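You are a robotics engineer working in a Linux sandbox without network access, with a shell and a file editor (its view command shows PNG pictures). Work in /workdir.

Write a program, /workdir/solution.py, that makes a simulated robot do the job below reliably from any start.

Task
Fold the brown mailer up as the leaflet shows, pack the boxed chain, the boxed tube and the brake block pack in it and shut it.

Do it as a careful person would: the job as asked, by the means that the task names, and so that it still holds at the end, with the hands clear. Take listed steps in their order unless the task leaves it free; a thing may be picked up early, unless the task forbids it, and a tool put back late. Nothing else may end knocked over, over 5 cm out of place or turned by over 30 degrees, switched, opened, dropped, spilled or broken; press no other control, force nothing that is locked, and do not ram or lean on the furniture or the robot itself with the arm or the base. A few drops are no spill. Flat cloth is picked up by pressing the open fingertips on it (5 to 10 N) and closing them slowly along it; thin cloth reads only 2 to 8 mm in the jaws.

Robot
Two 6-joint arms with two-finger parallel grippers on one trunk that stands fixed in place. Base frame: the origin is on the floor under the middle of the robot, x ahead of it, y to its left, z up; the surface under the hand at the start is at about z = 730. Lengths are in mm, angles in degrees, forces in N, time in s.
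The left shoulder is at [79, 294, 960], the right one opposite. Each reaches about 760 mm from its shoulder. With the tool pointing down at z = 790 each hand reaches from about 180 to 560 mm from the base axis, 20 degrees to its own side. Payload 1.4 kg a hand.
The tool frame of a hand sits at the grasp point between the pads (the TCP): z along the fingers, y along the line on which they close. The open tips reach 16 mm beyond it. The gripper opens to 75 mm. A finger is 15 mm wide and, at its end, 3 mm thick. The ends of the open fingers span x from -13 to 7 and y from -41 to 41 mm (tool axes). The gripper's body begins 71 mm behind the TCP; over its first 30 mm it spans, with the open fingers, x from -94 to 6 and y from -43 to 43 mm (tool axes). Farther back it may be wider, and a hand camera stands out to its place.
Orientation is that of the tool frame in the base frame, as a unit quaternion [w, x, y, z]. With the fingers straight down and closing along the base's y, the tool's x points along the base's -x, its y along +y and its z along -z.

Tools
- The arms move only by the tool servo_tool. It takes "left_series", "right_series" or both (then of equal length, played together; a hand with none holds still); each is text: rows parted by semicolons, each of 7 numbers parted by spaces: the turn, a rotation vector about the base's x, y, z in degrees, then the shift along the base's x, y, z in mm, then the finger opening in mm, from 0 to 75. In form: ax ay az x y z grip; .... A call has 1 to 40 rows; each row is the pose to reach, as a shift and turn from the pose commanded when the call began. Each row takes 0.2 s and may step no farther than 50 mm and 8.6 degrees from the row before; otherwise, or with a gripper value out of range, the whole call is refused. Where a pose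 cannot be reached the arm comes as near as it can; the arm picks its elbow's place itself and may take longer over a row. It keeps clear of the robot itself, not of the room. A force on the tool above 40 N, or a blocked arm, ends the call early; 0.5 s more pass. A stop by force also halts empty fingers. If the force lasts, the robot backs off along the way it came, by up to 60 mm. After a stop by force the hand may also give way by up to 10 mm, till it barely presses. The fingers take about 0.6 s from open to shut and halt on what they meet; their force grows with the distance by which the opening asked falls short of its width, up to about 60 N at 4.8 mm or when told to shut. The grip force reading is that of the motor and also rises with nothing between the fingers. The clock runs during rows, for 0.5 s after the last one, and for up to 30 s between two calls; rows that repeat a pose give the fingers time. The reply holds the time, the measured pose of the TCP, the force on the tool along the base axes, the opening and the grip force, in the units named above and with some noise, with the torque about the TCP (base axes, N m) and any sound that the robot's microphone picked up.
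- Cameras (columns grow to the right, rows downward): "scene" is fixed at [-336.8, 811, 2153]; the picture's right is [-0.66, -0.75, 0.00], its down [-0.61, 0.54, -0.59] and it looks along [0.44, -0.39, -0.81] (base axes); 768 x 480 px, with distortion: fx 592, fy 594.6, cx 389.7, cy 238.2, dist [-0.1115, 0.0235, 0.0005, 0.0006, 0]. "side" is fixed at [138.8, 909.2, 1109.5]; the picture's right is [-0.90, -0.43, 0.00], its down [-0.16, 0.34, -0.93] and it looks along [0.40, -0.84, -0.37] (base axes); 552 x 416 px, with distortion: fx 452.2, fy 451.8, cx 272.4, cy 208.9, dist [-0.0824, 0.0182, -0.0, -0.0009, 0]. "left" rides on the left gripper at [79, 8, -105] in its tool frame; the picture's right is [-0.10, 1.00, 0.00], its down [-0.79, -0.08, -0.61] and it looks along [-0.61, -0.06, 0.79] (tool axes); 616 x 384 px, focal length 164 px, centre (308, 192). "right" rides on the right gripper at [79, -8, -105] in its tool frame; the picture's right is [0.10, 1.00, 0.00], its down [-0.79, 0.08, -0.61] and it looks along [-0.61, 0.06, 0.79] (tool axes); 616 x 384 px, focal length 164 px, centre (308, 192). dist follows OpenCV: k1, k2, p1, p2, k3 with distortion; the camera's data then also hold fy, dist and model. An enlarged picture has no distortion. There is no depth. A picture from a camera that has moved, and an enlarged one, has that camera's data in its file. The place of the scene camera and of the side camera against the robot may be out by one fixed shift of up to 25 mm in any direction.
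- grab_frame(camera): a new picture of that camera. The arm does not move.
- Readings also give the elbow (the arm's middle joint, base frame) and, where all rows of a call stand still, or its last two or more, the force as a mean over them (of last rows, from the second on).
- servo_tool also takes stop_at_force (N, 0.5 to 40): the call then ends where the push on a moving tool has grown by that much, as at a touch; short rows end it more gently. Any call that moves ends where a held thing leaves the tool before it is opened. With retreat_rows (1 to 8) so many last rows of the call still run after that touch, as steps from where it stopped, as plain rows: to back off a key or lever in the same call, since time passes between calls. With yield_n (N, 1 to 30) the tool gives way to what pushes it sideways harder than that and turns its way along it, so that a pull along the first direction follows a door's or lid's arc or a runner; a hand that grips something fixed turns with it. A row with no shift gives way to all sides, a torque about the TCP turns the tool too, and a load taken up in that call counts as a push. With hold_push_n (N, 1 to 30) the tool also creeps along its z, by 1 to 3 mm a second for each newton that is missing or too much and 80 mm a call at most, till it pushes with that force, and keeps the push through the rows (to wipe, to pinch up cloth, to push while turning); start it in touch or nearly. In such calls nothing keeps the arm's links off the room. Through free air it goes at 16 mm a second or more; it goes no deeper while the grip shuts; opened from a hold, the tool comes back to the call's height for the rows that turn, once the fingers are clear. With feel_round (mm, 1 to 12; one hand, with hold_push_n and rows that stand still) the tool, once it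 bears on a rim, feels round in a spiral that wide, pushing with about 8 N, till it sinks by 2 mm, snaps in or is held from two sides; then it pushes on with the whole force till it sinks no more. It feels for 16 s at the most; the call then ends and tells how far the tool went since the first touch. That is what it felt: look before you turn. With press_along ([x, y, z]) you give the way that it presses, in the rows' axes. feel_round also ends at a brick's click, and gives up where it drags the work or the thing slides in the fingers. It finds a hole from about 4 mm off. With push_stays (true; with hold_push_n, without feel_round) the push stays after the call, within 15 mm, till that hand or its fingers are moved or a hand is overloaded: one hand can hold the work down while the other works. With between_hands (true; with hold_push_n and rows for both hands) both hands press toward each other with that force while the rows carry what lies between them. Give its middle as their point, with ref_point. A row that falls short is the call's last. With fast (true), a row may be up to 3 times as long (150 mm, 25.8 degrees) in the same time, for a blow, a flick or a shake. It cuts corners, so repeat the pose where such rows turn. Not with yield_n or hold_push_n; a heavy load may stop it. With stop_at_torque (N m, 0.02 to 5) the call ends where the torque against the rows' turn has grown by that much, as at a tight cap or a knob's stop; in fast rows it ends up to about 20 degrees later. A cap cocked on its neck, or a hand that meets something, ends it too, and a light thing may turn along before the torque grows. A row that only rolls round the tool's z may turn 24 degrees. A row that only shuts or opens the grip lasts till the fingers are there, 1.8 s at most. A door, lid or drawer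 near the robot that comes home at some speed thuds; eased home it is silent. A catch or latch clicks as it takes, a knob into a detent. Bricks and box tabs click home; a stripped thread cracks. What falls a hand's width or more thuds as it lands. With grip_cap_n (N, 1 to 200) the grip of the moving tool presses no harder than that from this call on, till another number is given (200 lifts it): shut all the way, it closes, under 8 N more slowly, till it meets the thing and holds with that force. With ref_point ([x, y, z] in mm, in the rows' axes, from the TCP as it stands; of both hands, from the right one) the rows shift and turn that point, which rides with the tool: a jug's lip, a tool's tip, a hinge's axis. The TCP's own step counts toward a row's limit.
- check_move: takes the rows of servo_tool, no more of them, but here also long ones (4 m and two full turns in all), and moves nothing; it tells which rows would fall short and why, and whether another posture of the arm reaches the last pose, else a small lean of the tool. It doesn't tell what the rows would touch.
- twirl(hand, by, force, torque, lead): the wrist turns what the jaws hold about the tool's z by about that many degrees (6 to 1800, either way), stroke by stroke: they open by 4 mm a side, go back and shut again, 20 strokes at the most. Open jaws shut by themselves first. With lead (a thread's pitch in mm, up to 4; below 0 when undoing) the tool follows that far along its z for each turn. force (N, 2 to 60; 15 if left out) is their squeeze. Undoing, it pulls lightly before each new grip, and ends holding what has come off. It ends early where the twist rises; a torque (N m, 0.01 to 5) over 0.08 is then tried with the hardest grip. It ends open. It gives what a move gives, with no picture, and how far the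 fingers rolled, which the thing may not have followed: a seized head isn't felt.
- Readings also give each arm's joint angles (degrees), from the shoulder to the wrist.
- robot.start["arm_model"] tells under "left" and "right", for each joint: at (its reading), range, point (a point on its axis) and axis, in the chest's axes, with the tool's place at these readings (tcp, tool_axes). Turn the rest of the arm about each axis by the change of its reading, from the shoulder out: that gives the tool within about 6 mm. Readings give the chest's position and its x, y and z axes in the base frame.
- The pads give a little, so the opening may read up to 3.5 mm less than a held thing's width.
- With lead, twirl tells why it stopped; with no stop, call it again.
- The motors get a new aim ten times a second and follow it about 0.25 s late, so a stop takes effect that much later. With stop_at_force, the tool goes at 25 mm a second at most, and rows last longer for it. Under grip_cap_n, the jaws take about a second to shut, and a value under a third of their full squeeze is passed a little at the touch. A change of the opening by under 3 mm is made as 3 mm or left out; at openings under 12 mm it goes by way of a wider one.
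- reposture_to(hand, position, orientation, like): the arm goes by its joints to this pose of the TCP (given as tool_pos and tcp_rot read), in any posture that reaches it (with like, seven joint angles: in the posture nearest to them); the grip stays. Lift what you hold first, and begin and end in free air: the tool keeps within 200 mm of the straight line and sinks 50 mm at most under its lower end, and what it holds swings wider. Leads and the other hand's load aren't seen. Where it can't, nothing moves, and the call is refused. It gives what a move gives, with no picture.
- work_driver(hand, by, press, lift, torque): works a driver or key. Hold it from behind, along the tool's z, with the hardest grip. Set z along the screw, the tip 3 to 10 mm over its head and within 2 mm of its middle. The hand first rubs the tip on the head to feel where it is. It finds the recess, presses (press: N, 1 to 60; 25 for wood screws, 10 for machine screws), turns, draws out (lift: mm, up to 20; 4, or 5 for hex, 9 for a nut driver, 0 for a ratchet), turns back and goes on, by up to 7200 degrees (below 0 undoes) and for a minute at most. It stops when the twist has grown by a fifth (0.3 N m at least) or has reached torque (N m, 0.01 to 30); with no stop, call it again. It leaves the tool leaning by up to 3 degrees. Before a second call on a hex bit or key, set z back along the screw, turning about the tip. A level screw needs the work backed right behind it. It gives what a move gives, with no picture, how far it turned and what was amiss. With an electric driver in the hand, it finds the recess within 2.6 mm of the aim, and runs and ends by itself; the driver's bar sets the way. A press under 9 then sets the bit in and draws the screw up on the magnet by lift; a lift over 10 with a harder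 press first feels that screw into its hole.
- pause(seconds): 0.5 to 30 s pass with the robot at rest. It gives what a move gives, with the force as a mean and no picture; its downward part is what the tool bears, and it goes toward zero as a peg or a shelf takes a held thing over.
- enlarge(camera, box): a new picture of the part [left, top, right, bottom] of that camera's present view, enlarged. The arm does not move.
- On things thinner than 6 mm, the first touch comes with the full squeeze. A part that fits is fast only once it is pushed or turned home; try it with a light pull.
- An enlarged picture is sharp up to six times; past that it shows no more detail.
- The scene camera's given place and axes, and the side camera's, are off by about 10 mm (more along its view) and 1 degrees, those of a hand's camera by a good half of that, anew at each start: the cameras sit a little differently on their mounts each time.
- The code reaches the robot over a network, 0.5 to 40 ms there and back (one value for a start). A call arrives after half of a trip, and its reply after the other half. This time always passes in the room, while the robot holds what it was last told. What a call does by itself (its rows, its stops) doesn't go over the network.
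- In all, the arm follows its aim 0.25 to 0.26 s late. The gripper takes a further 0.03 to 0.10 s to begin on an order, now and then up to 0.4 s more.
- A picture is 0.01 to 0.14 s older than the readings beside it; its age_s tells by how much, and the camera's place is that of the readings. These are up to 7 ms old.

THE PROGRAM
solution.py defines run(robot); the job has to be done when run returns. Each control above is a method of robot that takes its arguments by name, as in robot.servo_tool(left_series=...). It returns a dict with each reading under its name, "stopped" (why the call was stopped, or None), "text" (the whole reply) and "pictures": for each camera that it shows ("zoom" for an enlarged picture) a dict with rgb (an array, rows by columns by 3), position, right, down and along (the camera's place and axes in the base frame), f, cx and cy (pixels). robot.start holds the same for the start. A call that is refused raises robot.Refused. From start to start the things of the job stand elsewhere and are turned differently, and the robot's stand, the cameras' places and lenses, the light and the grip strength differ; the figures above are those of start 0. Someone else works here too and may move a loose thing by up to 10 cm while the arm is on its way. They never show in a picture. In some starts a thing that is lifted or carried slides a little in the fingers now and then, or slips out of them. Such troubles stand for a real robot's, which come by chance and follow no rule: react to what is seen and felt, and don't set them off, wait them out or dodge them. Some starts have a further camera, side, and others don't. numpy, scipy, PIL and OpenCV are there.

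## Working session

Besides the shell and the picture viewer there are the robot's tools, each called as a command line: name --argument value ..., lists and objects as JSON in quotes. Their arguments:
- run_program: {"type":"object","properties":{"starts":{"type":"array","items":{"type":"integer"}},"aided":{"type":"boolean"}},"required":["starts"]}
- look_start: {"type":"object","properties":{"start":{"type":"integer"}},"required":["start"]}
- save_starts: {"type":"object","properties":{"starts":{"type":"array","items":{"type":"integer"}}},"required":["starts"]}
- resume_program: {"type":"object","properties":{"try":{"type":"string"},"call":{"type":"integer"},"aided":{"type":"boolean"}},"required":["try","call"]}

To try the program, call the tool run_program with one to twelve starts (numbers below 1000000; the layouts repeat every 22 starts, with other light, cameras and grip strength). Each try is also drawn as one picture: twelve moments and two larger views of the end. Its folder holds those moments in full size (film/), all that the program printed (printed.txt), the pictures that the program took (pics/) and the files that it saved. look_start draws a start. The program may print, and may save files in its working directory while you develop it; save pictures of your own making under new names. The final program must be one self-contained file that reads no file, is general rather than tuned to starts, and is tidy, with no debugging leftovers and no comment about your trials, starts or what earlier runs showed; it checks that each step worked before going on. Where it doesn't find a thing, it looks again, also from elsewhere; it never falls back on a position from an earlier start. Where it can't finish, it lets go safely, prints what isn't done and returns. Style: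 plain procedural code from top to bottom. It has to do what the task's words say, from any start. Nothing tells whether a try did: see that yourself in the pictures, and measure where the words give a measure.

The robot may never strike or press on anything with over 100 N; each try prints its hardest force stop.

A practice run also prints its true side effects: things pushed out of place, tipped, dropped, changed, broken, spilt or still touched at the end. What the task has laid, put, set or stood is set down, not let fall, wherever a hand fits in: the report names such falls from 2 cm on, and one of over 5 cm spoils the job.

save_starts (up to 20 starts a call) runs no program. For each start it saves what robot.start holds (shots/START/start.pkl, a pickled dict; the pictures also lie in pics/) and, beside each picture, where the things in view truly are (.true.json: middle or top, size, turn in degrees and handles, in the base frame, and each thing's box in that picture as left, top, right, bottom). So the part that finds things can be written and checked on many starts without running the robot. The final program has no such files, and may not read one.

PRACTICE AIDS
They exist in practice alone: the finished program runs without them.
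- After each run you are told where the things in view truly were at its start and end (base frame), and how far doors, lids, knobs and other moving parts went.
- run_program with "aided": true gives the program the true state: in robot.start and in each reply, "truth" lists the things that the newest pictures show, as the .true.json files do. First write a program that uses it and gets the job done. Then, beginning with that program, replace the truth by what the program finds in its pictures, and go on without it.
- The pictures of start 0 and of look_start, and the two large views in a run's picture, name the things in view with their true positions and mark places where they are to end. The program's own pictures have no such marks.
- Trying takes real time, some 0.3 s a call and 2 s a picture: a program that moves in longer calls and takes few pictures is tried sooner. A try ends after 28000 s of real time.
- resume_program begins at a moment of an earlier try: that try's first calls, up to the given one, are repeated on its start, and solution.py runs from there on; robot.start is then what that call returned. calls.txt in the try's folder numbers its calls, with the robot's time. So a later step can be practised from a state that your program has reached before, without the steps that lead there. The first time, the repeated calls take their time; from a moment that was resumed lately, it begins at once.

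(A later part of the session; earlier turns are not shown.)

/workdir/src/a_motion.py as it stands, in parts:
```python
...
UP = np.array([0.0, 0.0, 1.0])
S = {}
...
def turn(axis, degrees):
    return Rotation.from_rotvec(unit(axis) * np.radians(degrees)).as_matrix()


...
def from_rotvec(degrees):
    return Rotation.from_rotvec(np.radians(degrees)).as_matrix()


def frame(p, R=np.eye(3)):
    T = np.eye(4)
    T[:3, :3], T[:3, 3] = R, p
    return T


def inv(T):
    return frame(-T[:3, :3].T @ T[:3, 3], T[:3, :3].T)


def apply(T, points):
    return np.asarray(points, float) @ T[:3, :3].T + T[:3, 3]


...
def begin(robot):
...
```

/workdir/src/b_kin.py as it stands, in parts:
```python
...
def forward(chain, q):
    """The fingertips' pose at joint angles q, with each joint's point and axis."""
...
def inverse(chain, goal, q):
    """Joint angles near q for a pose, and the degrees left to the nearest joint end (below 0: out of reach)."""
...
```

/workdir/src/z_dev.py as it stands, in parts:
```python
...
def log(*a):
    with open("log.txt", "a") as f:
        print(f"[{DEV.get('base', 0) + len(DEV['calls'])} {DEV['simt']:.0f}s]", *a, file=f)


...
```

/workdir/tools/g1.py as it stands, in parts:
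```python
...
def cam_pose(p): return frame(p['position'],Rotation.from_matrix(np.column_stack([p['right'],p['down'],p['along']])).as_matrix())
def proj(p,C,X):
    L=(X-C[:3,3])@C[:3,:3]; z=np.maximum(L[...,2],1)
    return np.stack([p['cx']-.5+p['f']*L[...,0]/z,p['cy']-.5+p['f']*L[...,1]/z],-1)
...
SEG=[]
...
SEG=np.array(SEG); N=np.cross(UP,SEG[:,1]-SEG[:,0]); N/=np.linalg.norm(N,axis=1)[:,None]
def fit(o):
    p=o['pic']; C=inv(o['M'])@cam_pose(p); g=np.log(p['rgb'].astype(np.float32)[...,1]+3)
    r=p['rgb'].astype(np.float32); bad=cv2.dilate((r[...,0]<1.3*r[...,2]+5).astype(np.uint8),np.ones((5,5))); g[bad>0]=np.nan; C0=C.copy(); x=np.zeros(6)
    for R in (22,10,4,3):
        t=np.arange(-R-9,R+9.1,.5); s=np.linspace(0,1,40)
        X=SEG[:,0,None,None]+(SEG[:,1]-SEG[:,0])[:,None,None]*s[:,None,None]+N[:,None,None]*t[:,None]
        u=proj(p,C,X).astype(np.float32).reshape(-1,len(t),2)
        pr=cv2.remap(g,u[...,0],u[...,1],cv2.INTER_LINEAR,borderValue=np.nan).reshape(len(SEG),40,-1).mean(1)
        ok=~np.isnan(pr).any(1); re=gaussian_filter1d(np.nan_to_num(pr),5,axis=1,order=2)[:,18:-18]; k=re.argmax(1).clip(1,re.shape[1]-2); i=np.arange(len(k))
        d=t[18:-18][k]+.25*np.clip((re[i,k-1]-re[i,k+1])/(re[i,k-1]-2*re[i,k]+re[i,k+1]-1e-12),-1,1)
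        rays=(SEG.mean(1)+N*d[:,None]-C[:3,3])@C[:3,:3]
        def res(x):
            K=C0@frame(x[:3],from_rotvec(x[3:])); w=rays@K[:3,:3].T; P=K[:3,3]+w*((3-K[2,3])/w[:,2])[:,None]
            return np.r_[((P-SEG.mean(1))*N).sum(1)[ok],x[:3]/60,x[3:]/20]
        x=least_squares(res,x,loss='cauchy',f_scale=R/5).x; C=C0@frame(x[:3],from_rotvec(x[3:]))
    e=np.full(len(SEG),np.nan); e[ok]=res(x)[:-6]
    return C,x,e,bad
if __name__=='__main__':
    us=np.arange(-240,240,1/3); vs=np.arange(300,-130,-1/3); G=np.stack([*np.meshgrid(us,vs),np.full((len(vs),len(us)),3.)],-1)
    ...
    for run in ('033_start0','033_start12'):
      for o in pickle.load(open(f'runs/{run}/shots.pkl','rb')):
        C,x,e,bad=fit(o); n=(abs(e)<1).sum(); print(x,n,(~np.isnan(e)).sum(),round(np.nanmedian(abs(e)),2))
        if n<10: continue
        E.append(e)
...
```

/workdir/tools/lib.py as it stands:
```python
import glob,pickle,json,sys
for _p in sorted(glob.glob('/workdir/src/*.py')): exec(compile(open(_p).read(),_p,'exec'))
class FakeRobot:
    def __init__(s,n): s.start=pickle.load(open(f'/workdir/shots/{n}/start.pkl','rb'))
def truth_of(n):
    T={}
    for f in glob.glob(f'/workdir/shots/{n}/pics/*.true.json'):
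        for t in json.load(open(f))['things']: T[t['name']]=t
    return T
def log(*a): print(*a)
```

View /workdir/v/a.png

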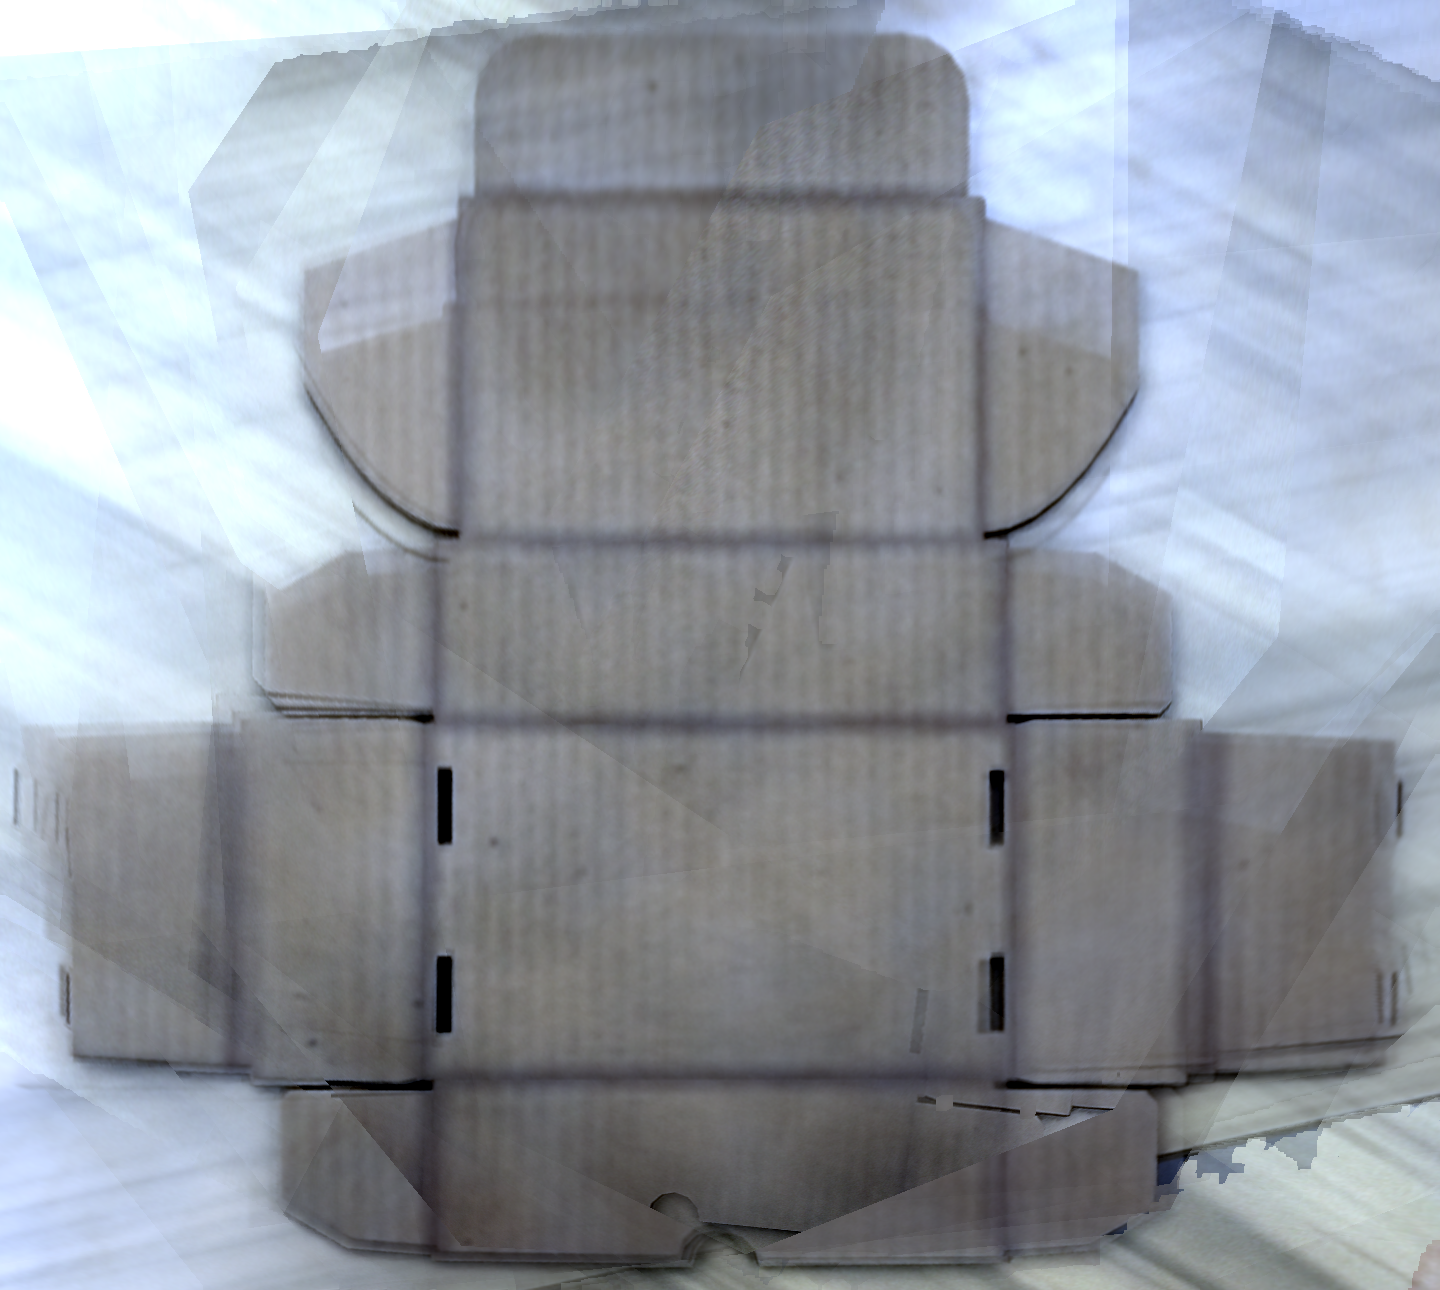

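```bash
cd /workdir && python3 - <<'E'
import re
s=open('tools/g1.py').read()
a=s.index('def fit(o)'); b=s.index("if __name__")
s=s[:a]+'''def fit(o,x0=np.zeros(6)):
    p=o['pic']; T=inv(o['M'])@o['read']; H=inv(o['read'])@cam_pose(p); g=np.log(p['rgb'].astype(np.float32)[...,1]+3)
    r=p['rgb'].astype(np.float32); bad=(r[...,0]<1.3*r[...,2]+5)|(r[...,0]<.5*np.median(r[:150,200:400,0])); bad=cv2.dilate(cv2.morphologyEx(bad.astype(np.uint8),cv2.MORPH_OPEN,np.ones((7,7))),np.ones((13,13))); g[bad>0]=np.nan; x=x0.copy()
    cam=lambda x: frame(T[:3,3]+x[:3],from_rotvec(x[3:])@T[:3,:3])@H
    C=cam(x)
    for R in (22,16,10,5,3,3):
        t=np.arange(-R-9,R+9.1,.5); s=np.linspace(0,1,40)
        X=SEG[:,0,None,None]+(SEG[:,1]-SEG[:,0])[:,None,None]*s[:,None,None]+N[:,None,None]*t[:,None]
        u=proj(p,C,X).astype(np.float32).reshape(-1,len(t),2)
        pr=np.median(cv2.remap(g,u[...,0],u[...,1],cv2.INTER_LINEAR,borderValue=np.nan).reshape(len(SEG),40,-1),1)
        ok=~np.isnan(pr).any(1); re=gaussian_filter1d(np.nan_to_num(pr),5,axis=1,order=2)[:,18:-18]; k=re.argmax(1).clip(1,re.shape[1]-2); i=np.arange(len(k))
        ok&=abs(SEG[:,0,0])<150
        if R>20: ok&=np.linalg.norm(SEG.mean(1)-T[:3,3]*[1,1,0],axis=1)<150
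        d=t[18:-18][k]+.25*np.clip((re[i,k-1]-re[i,k+1])/(re[i,k-1]-2*re[i,k]+re[i,k+1]-1e-12),-1,1)
        rays=(SEG.mean(1)+N*d[:,None]-C[:3,3])@C[:3,:3]
        def res(x):
            K=cam(x); w=rays@K[:3,:3].T; P=K[:3,3]+w*((3-K[2,3])/w[:,2])[:,None]
            return np.r_[((P-SEG.mean(1))*N).sum(1)[ok],x[:3]*R/60,(x-x0)[3:]*R/40]
        x=least_squares(res,x,loss='cauchy',f_scale=R/5).x; C=cam(x)
    e=np.full(len(SEG),np.nan); e[ok]=res(x)[:-6]
    return C,x,e,bad
'''+s[b:]
s=s.replace("      for o in pickle","      x0=np.zeros(6)\n      for o in pickle").replace("C,x,e,bad=fit(o); n=(abs(e)<1).sum(); print(x,n,(~np.isnan(e)).sum(),round(np.nanmedian(abs(e)),2))\n        if n<10: continue","C,x,e,bad=fit(o,x0); n=(abs(e)<1).sum(); R=o['M'][:3,:3]; print('z' if 'zoom' in o else ' ',o['q'].round().astype(int),R@x[:3],R@x[3:],n,(~np.isnan(e)).sum(),round(np.nanmedian(abs(e)),2))\n        if n<11 or n<.85*(~np.isnan(e)).sum(): continue\n        x0=x")
open('tools/g1.py','w').write(s)
E
python3 tools/g1.py 2>&1 | tail -75 | head -66
```

```text
/workdir/tools/g1.py:48: RuntimeWarning: All-NaN slice encountered
  print(np.c_[SEG.mean(1)[:,:2],np.nanmedian(E,0)[:,None]*N[:,:2]].tolist().__repr__()[:0]); print(np.c_[SEG.mean(1)[:,:2],(np.nanmedian(E,0)[:,None]*N[:,:2]).sum(1)].T)
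  [ 4 27 85 68 91  5] [ 3.9 -3.2  5.6] [-3.6  0.7  0.8] 17 17 0.14
z [ 4 27 85 68 91  5] [ 4.3 -3.3  5.9] [-3.6  0.8  0.8] 15 15 0.18
z [ 4 27 85 68 91  5] [ 2.8 -0.4  6. ] [-4.3  0.4  0.6] 7 7 0.08
  [ 4 32 95 54 90  4] [ 4.5 -5.3  5.5] [-3.4  0.9  0.6] 13 13 0.18
z [ 4 32 95 54 90  4] [ 3.6 -5.1  5.4] [-3.6  0.4  0.6] 9 9 0.13
z [ 4 32 95 54 90  4] [ 1.2 -1.3  1.6] [-5.5 -1.   0.7] 2 2 0.0
  [  4  38 100  42  90   4] [ 3.8 -4.5  5.8] [-3.5  0.8  0.7] 9 9 0.06
z [  4  38 100  42  90   4] [ 2.2 -1.5 -0.7] [-4.3  0.   0.5] 4 4 0.05
z [  4  38 100  42  90   4] [1.9 1.  1.6] [-3.  -0.5  1. ] 1 1 0.01
  [  0  29 100  51  90  44] [ 6.  -0.9  5.6] [-3.1 -0.1  0.7] 13 13 0.13
  [ -2  24 107  49  90  82] [4.5 2.3 5.7] [-2.7  0.   0.7] 15 15 0.15
  [ 11  28 106  51 114  96] [3.3 2.6 4.3] [-2.8  0.5  0.6] 15 15 0.1
  [ -3  12 134  15  90  83] [1.9 4.  6.4] [-2.5  0.2  0.1] 17 17 0.2
  [  0  29 100  51  90  45] [ 7.  -1.8  6.3] [-2.3  0.   1.2] 9 9 0.13
  [ 4 32 95 53 90  5] [ 4.1 -2.   5.7] [-4.2  0.5  0.9] 14 14 0.09
  [  9  30  98  53  90 -36] [-1.  -4.7  3.5] [-3.6  1.7  0.9] 22 22 0.16
  [ 12  26 105  50  90 -73] [-6.3 -3.7  1.9] [-3.6  2.1  1. ] 15 15 0.12
  [ -1  26 109  46  66 -86] [-3.3 -3.8  8.4] [-3.2  1.4  0.6] 15 15 0.1
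  [ 4 32 95 53 89  4] [ 4.8 -4.1  5.6] [-3.6  0.7  0.8] 16 16 0.19
  [ 17  42  89  58 118  19] [ 3.5 -4.3 -1.3] [-3.6  1.6  1. ] 10 10 0.06
  [ 25  61  73  76 138  38] [ 0.5 -0.3 -5.5] [-2.9  1.2  2.1] 15 15 0.14
  [ 4 32 95 54 90  5] [ 3.9 -4.2  4.6] [-3.4  0.8  0.9] 16 16 0.2
  [ -9  38  96  51  61 -10] [ 7.3 -0.6 11.2] [-3.8 -0.4  1.1] 13 13 0.24
  [-17  54  87  61  39 -27] [10.2 -1.9  6.9] [-4.9 -2.2  3.2] 8 8 0.12
  [ 4 32 95 53 89  4] [ 4.8 -5.6  4.8] [-3.5  0.8  0.6] 16 16 0.17
  [  5  11 126  18  92   4] [ 0.1 -3.3  4.8] [-3.5  0.9 -1. ] 17 17 0.13
  [  5  12 136 -12  93   4] [-0.1 -3.2  3.2] [-2.5  0.8 -1.8] 17 17 0.16
  [ 4 31 95 53 90  4] [ 4.7 -6.1  5.5] [-3.1  0.8  0.6] 16 16 0.11
  [ 4 47 85 67 89  4] [ 8.1 -8.1  5.8] [-1.7  0.6  1.9] 8 8 0.22
  [-13  36  94  51  90 -12] [ 5.1 -5.7  4.1] [-4.1 -0.2  0.9] 12 12 0.14
  [21 39 88 53 90 20] [ 3.2 -2.7  4.9] [-3.   1.3  0.6] 24 24 0.16
  [ 4 51 70 49 91  4] [ 3.5 -2.2  3.8] [-3.3  1.1  0.2] 12 12 0.07
  [  6  23 115  43  90   5] [ 3.5 -4.2  5.8] [-3.2  0.9  1. ] 9 9 0.08
  [23 22 93 66 90 23] [-8.1 -4.3  4.8] [ 1.  -5.1 -1.4] 19 19 0.16
z [23 22 93 66 90 23] [-8.2 -4.7  5.3] [ 1.1 -5.1 -1.4] 18 18 0.11
z [23 22 93 66 90 23] [-6.9 -3.   4.9] [ 0.8 -4.8 -1.6] 13 13 0.09
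  [ 23  26 103  51  90  23] [-7.7 -4.6  5.4] [ 1.1 -4.9 -1.6] 13 13 0.1
z [ 23  26 103  51  90  23] [-9.6 -6.8  5.1] [ 2.1 -5.8 -1.4] 10 10 0.12
z [ 23  26 103  51  90  23] [-4.8  1.1 -0.4] [ 1.3 -6.1 -1.6] 3 3 0.03
  [ 23  33 108  39  90  23] [-7.6 -4.1  5.7] [ 1.2 -5.  -1.6] 11 11 0.09
z [ 23  33 108  39  90  23] [-6.8 -1.4  6.6] [-0.1 -3.9 -2. ] 6 6 0.11
z [ 23  33 108  39  90  23] [-0.3  0.1 -0.3] [ 1.2 -4.8 -1.6] 1 1 0.0
  [ 19  23 109  48  90  64] [ -8.  -10.1   5.6] [ 1.3 -4.6 -1.6] 19 19 0.12
  [ 18  17 117  46  90 103] [ -3.2 -13.3   8.4] [ 1.2 -4.4 -1.5] 21 21 0.14
  [ 23   6 140  16  98 107] [ -5.7 -14.   13. ] [ 1.  -4.5 -0.6] 22 22 0.17
  [ 19  22 110  48  90  64] [-7.3 -9.2  5.9] [ 1.3 -4.7 -1.4] 19 19 0.1
  [ 23  26 103  50  90  24] [-6.9 -3.   5.7] [ 1.3 -5.1 -1.1] 15 15 0.11
  [ 28  27 102  50  90 -16] [-1.8  1.1  6.7] [ 0.5 -5.2 -1.5] 17 17 0.18
  [ 32  24 107  50  90 -52] [ 3.8 -1.   8.8] [ 0.3 -5.2 -1.3] 22 22 0.16
  [ 20  17 122  32  67 -63] [4.2 4.7 5.9] [ 1.2 -5.7 -0.8] 21 21 0.15
  [ 23  26 103  50  90  22] [-8.1 -4.2  5.1] [ 0.9 -5.1 -1.6] 16 16 0.12
  [ 35  44  85  68 114  38] [ -8.5 -12.1   2.1] [ 0.  -4.7 -1.9] 11 11 0.17
  [ 23  27 103  51  90  23] [-7.7 -2.7  5. ] [ 1.  -5.1 -1.4] 15 15 0.11
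  [  9  26 116  33  61  11] [-9.3  2.8  0.9] [ 2.3 -5.4 -1.1] 10 10 0.12
  [ -1  38 118  26  36  -2] [-11.2  10.8 -10. ] [-5.  -7.1 -5. ] 12 15 0.11
  [ 23  26 103  50  90  22] [-8.  -3.2  5.1] [ 0.8 -5.2 -1.4] 15 15 0.13
  [ 29   8 130  21 102  26] [-9.5 -3.6 10.4] [ 0.6 -4.4 -0.5] 20 20 0.1
  [ 30   9 138  -8 110  22] [-13.   -1.5  12.4] [ 0.2 -4.3  0.4] 18 18 0.16
  [ 23  26 103  50  90  23] [-8.1 -3.8  5.3] [ 1.  -5.2 -1.5] 16 16 0.08
  [22 42 95 61 83 21] [-6.9 -1.2 -0.3] [ 0.  -7.  -2.6] 7 7 0.06
  [  4  24 113  44  90   4] [-7.8  2.1  6.7] [ 2.5 -4.5 -1.4] 15 15 0.09
  [38 41 85 54 90 38] [-10.1  -8.7   4.3] [-0.  -4.9 -1.6] 19 19 0.13
  [19 44 83 44 93 19] [-8.5 -2.4  7.1] [ 1.5 -4.5 -1. ] 13 13 0.11
  [ 27  19 120  41  90  26] [-6.8 -3.8  4.5] [ 0.9 -5.2 -1.3] 12 12 0.09
```

View /workdir/v/a.png

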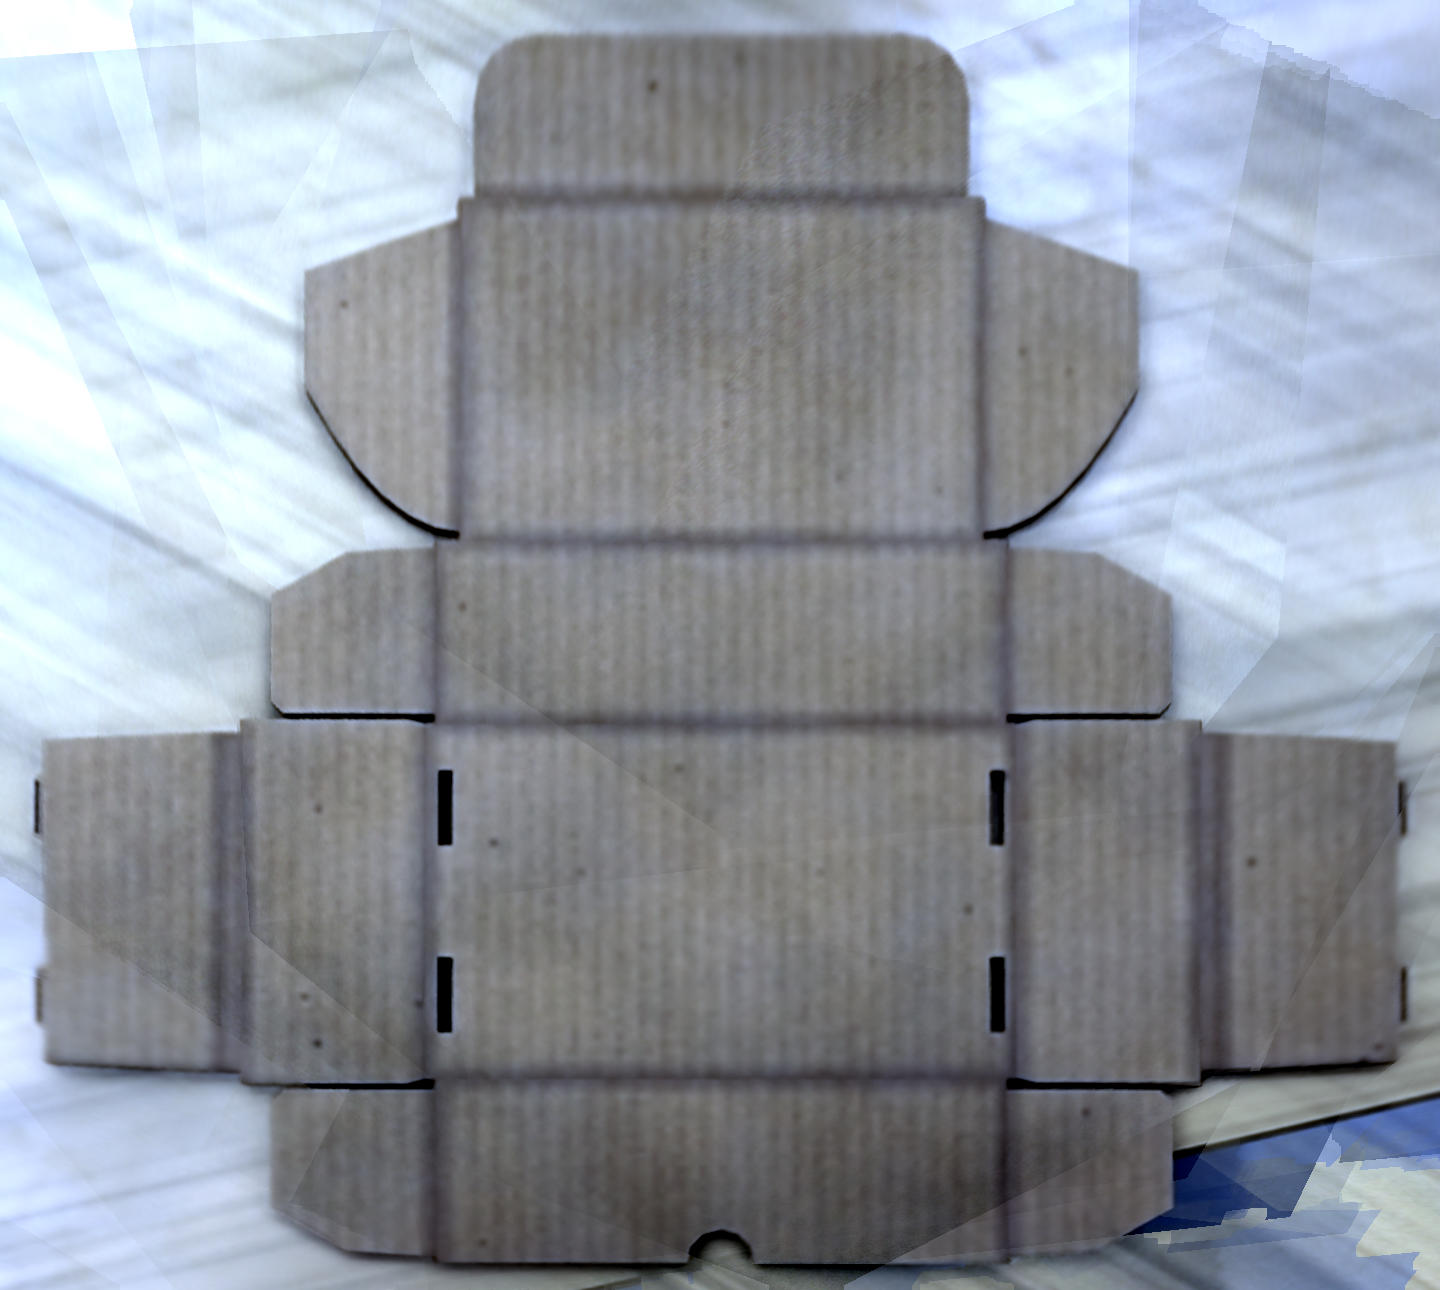

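```bash
cd /workdir && cat > tools/g2.py <<'E'
__name__='x'; exec(open('/workdir/tools/g1.py').read())
np.set_printoptions(precision=2)
for run,n in (('033_start0',0),('033_start12',12)):
    begin(FakeRobot(n)); ch=S['left']['chain']; x0=np.zeros(6); O=[]; qp=S['left']['joints']
    for o in pickle.load(open(f'runs/{run}/shots.pkl','rb')):
        C,x,e,bad=fit(o,x0); ok=abs(e)<1; k=ok.sum()
        q=inverse(ch,o['read'],o['q'])[0]
        if 'zoom' not in o: dq=q-qp; qp=q
        if k<8 or k<.85*(~np.isnan(e)).sum(): continue
        if k>=11: x0=x
        O.append(dict(q=q,dq=dq,ok=ok,rays=((SEG.mean(1)+N*e[:,None]-C[:3,3])@C[:3,:3])[ok],H=inv(o['read'])@cam_pose(o['pic']),M=o['M']))
    def grav(q):
        T,P,A=forward(ch,q); m=[(apply(T,[-35,0,-120]),.7,6),(P[4],.4,4),(P[3],.5,3),((P[2]+P[3])/2,.6,3),(P[2],1.,2)]
        return np.array([sum(np.cross(c-P[j],[0,0,-9.8*w])@A[j] for c,w,k in m if j<k) for j in range(6)])/1000
    for o in O: o['g']=grav(o['q'])
    def one(x,o,y=np.zeros(6)):
        T=forward(ch,o['q']+x[:6]+x[15:21]*(o['g']-O[0]['g'])+x[21:27]*np.tanh(o['dq']))[0]; T=frame(T[:3,3]+y[:3],from_rotvec(y[3:])@T[:3,:3])
        K=inv(o['M']@frame([x[12],x[13],x[27]],turn(UP,x[14])))@T@frame(x[6:9])@O[0]['H']@frame([0,0,0],from_rotvec(x[9:12]))
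        w=(o['rays']*[1+x[28]/100,1+x[28]/100,1])@K[:3,:3].T; P=K[:3,3]+w*((3-K[2,3])/w[:,2])[:,None]
        return ((P-SEG.mean(1)[o['ok']])*N[o['ok']]).sum(1)
    for g,b in ((1e-3,1e-3),(1,1e-3),(1,1)):
        sig=np.r_[[3]*6,[4]*3,[.6]*3,.4,.4,.4,[g]*6,[b]*6,.01,1]
        r=least_squares(lambda x:np.r_[np.concatenate([one(x,o) for o in O])/.4,x/sig],np.zeros(29)); x=r.x
        print(run,'rms',np.sqrt(np.mean(r.fun[:-29]**2))*.4,'dq',x[:6],'cam',x[6:12],'box',x[12:15],'g',x[15:21],'b',x[21:27],x[28])
    for o in O[::2]: print(o['q'].round(),least_squares(lambda y:np.r_[one(x,o,y)/.2,y/[2,2,2,.5,.5,.5]],np.zeros(6)).x.round(1))
E
python3 tools/g2.py 2>&1 | tail -75
```

```text
033_start0 rms 0.8647317752620838 dq [-1.53 -0.14  0.59  0.47 -3.02  0.04] cam [-4.39 -3.34 -4.09 -0.43 -0.52 -0.21] box [-2.44 -3.84  0.7 ] g [ 0. -0.  0.  0. -0.  0.] b [-0.   -0.01  0.   -0.   -0.   -0.  ] 0.3145242385395607
033_start0 rms 0.818743416710991 dq [-1.54 -0.2   0.32  0.76 -3.01 -0.04] cam [-3.19 -3.26 -3.26 -0.54 -0.51 -0.21] box [-2.05 -3.23  0.6 ] g [-0.    0.01  0.06  0.32  0.47  2.38] b [-0.   -0.01  0.01 -0.   -0.   -0.  ] -0.28367393926626694
033_start0 rms 0.6500892045452726 dq [-1.59 -0.1   0.01  0.85 -3.1  -0.03] cam [-3.41 -3.02 -2.54 -0.48 -0.51 -0.22] box [-1.31 -2.17  0.71] g [-0.    0.04  0.03  0.52 -0.02  3.34] b [-0.03 -0.07  0.01 -0.04 -0.09 -0.14] -0.09175131916900232
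[ 4. 27. 85. 67. 91.  5.] [ 0.3  1.3  0.3  0.   0.2 -0. ]
[ 4. 32. 95. 53. 90.  4.] [ 0.3 -0.9  0.2  0.1  0.2 -0.2]
[  4.  38. 100.  42.  90.   4.] [-0.5 -0.3  0.4  0.1  0.2 -0.1]
[ -2.  24. 107.  49.  90.  82.] [-0.1 -1.1 -0.1  0.1 -0.1  0.1]
[ -3.  12. 134.  15.  90.  83.] [-0.4  0.1  0.4  0.   0.1  0.2]
[ 4. 32. 95. 53. 90.  5.] [-0.3  1.6 -0.  -0.4 -0.   0.1]
[ 12.  26. 105.  50.  90. -73.] [-0.1  0.4 -0.1 -0.4  0.   0.1]
[ 4. 32. 95. 53. 89.  4.] [ 0.7  0.4 -0.3  0.   0.1  0.2]
[ 25.  61.  73.  76. 137.  38.] [-0.6  0.9 -0.6  0.1 -0.1 -0. ]
[ -9.  38.  96.  52.  61. -10.] [ 0.2  0.5 -0.4 -0.1 -0.2 -0.1]
[ 4. 32. 95. 53. 89.  4.] [ 0.8 -1.  -0.   0.1  0.  -0.1]
[  5.  12. 136. -12.  93.   4.] [ 0.6  0.2 -0.7  0.  -0.1  0.1]
[ 4. 47. 85. 67. 89.  4.] [ 0.7 -1.1  0.3  0.4 -0.1 -0.1]
[21. 39. 88. 53. 90. 20.] [-0.4 -0.3 -0.9  0.2 -0.  -0. ]
[  5.  23. 115.  43.  90.   5.] [-0.4  0.6  0.9  0.3  0.2  0.4]
033_start12 rms 0.8443026908911904 dq [ 2.12 -0.6   0.37 -4.08  2.2  -1.09] cam [ 9.1   2.22 -6.81 -0.11  0.25  0.15] box [ 2.55 12.43 -1.69] g [ 0.    0.01  0.   -0.   -0.    0.  ] b [-0. -0. -0.  0. -0.  0.] -0.21432463960670364
033_start12 rms 0.7956900335615321 dq [ 2.12 -1.34  1.69 -4.57  2.21 -0.98] cam [ 8.52  1.83 -6.9  -0.13  0.33  0.22] box [ 1.54  7.97 -1.59] g [0.   0.12 0.04 0.16 0.05 4.96] b [-0. -0.  0. -0. -0.  0.] 0.07331292947502505
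033_start12 rms 0.7217288028143622 dq [ 2.12 -1.33  1.51 -4.44  2.21 -1.02] cam [ 8.41  1.69 -6.47 -0.08  0.34  0.25] box [ 1.65  8.5  -1.65] g [-0.    0.14  0.03  0.36 -0.35  4.6 ] b [-0.01 -0.05 -0.01 -0.03 -0.09  0.03] 0.051968549484822976
[23. 21. 93. 65. 90. 23.] [-0.9 -1.1  0.3  0.2 -0.2 -0. ]
[23. 21. 93. 65. 90. 23.] [-0.1 -0.4  0.   0.1 -0.  -0.2]
[ 23.  26. 103.  51.  90.  23.] [-1.8 -2.3 -0.1  0.7 -0.6  0.1]
[ 19.  23. 109.  48.  90.  64.] [-0.6 -1.1  0.5  0.3 -0.  -0.2]
[ 23.   6. 140.  16.  98. 107.] [0.4 0.1 0.  0.3 0.2 0.1]
[ 23.  26. 103.  50.  90.  23.] [-0.1 -0.1  0.3  0.5 -0.2  0.4]
[ 32.  24. 107.  50.  90. -52.] [ 0.  -0.8  0.5  0.5 -0.   0.2]
[ 23.  26. 103.  50.  89.  22.] [-1.1 -1.1  0.2  0.1 -0.2 -0.2]
[ 23.  27. 103.  51.  90.  23.] [-0.7  0.2  0.4  0.2 -0.3  0.1]
[ 23.  26. 103.  50.  90.  22.] [-0.7 -0.3  0.7  0.1 -0.4 -0.1]
[ 30.   9. 138.  -8. 110.  22.] [ 0.9  1.   0.7 -0.1  0.3 -0.1]
[  4.  24. 113.  44.  90.   4.] [-0.2  0.8  1.3  0.2 -0.1  0.1]
[19. 44. 83. 44. 93. 19.] [-0.2  0.4  1.   0.1 -0.2  0.1]
```

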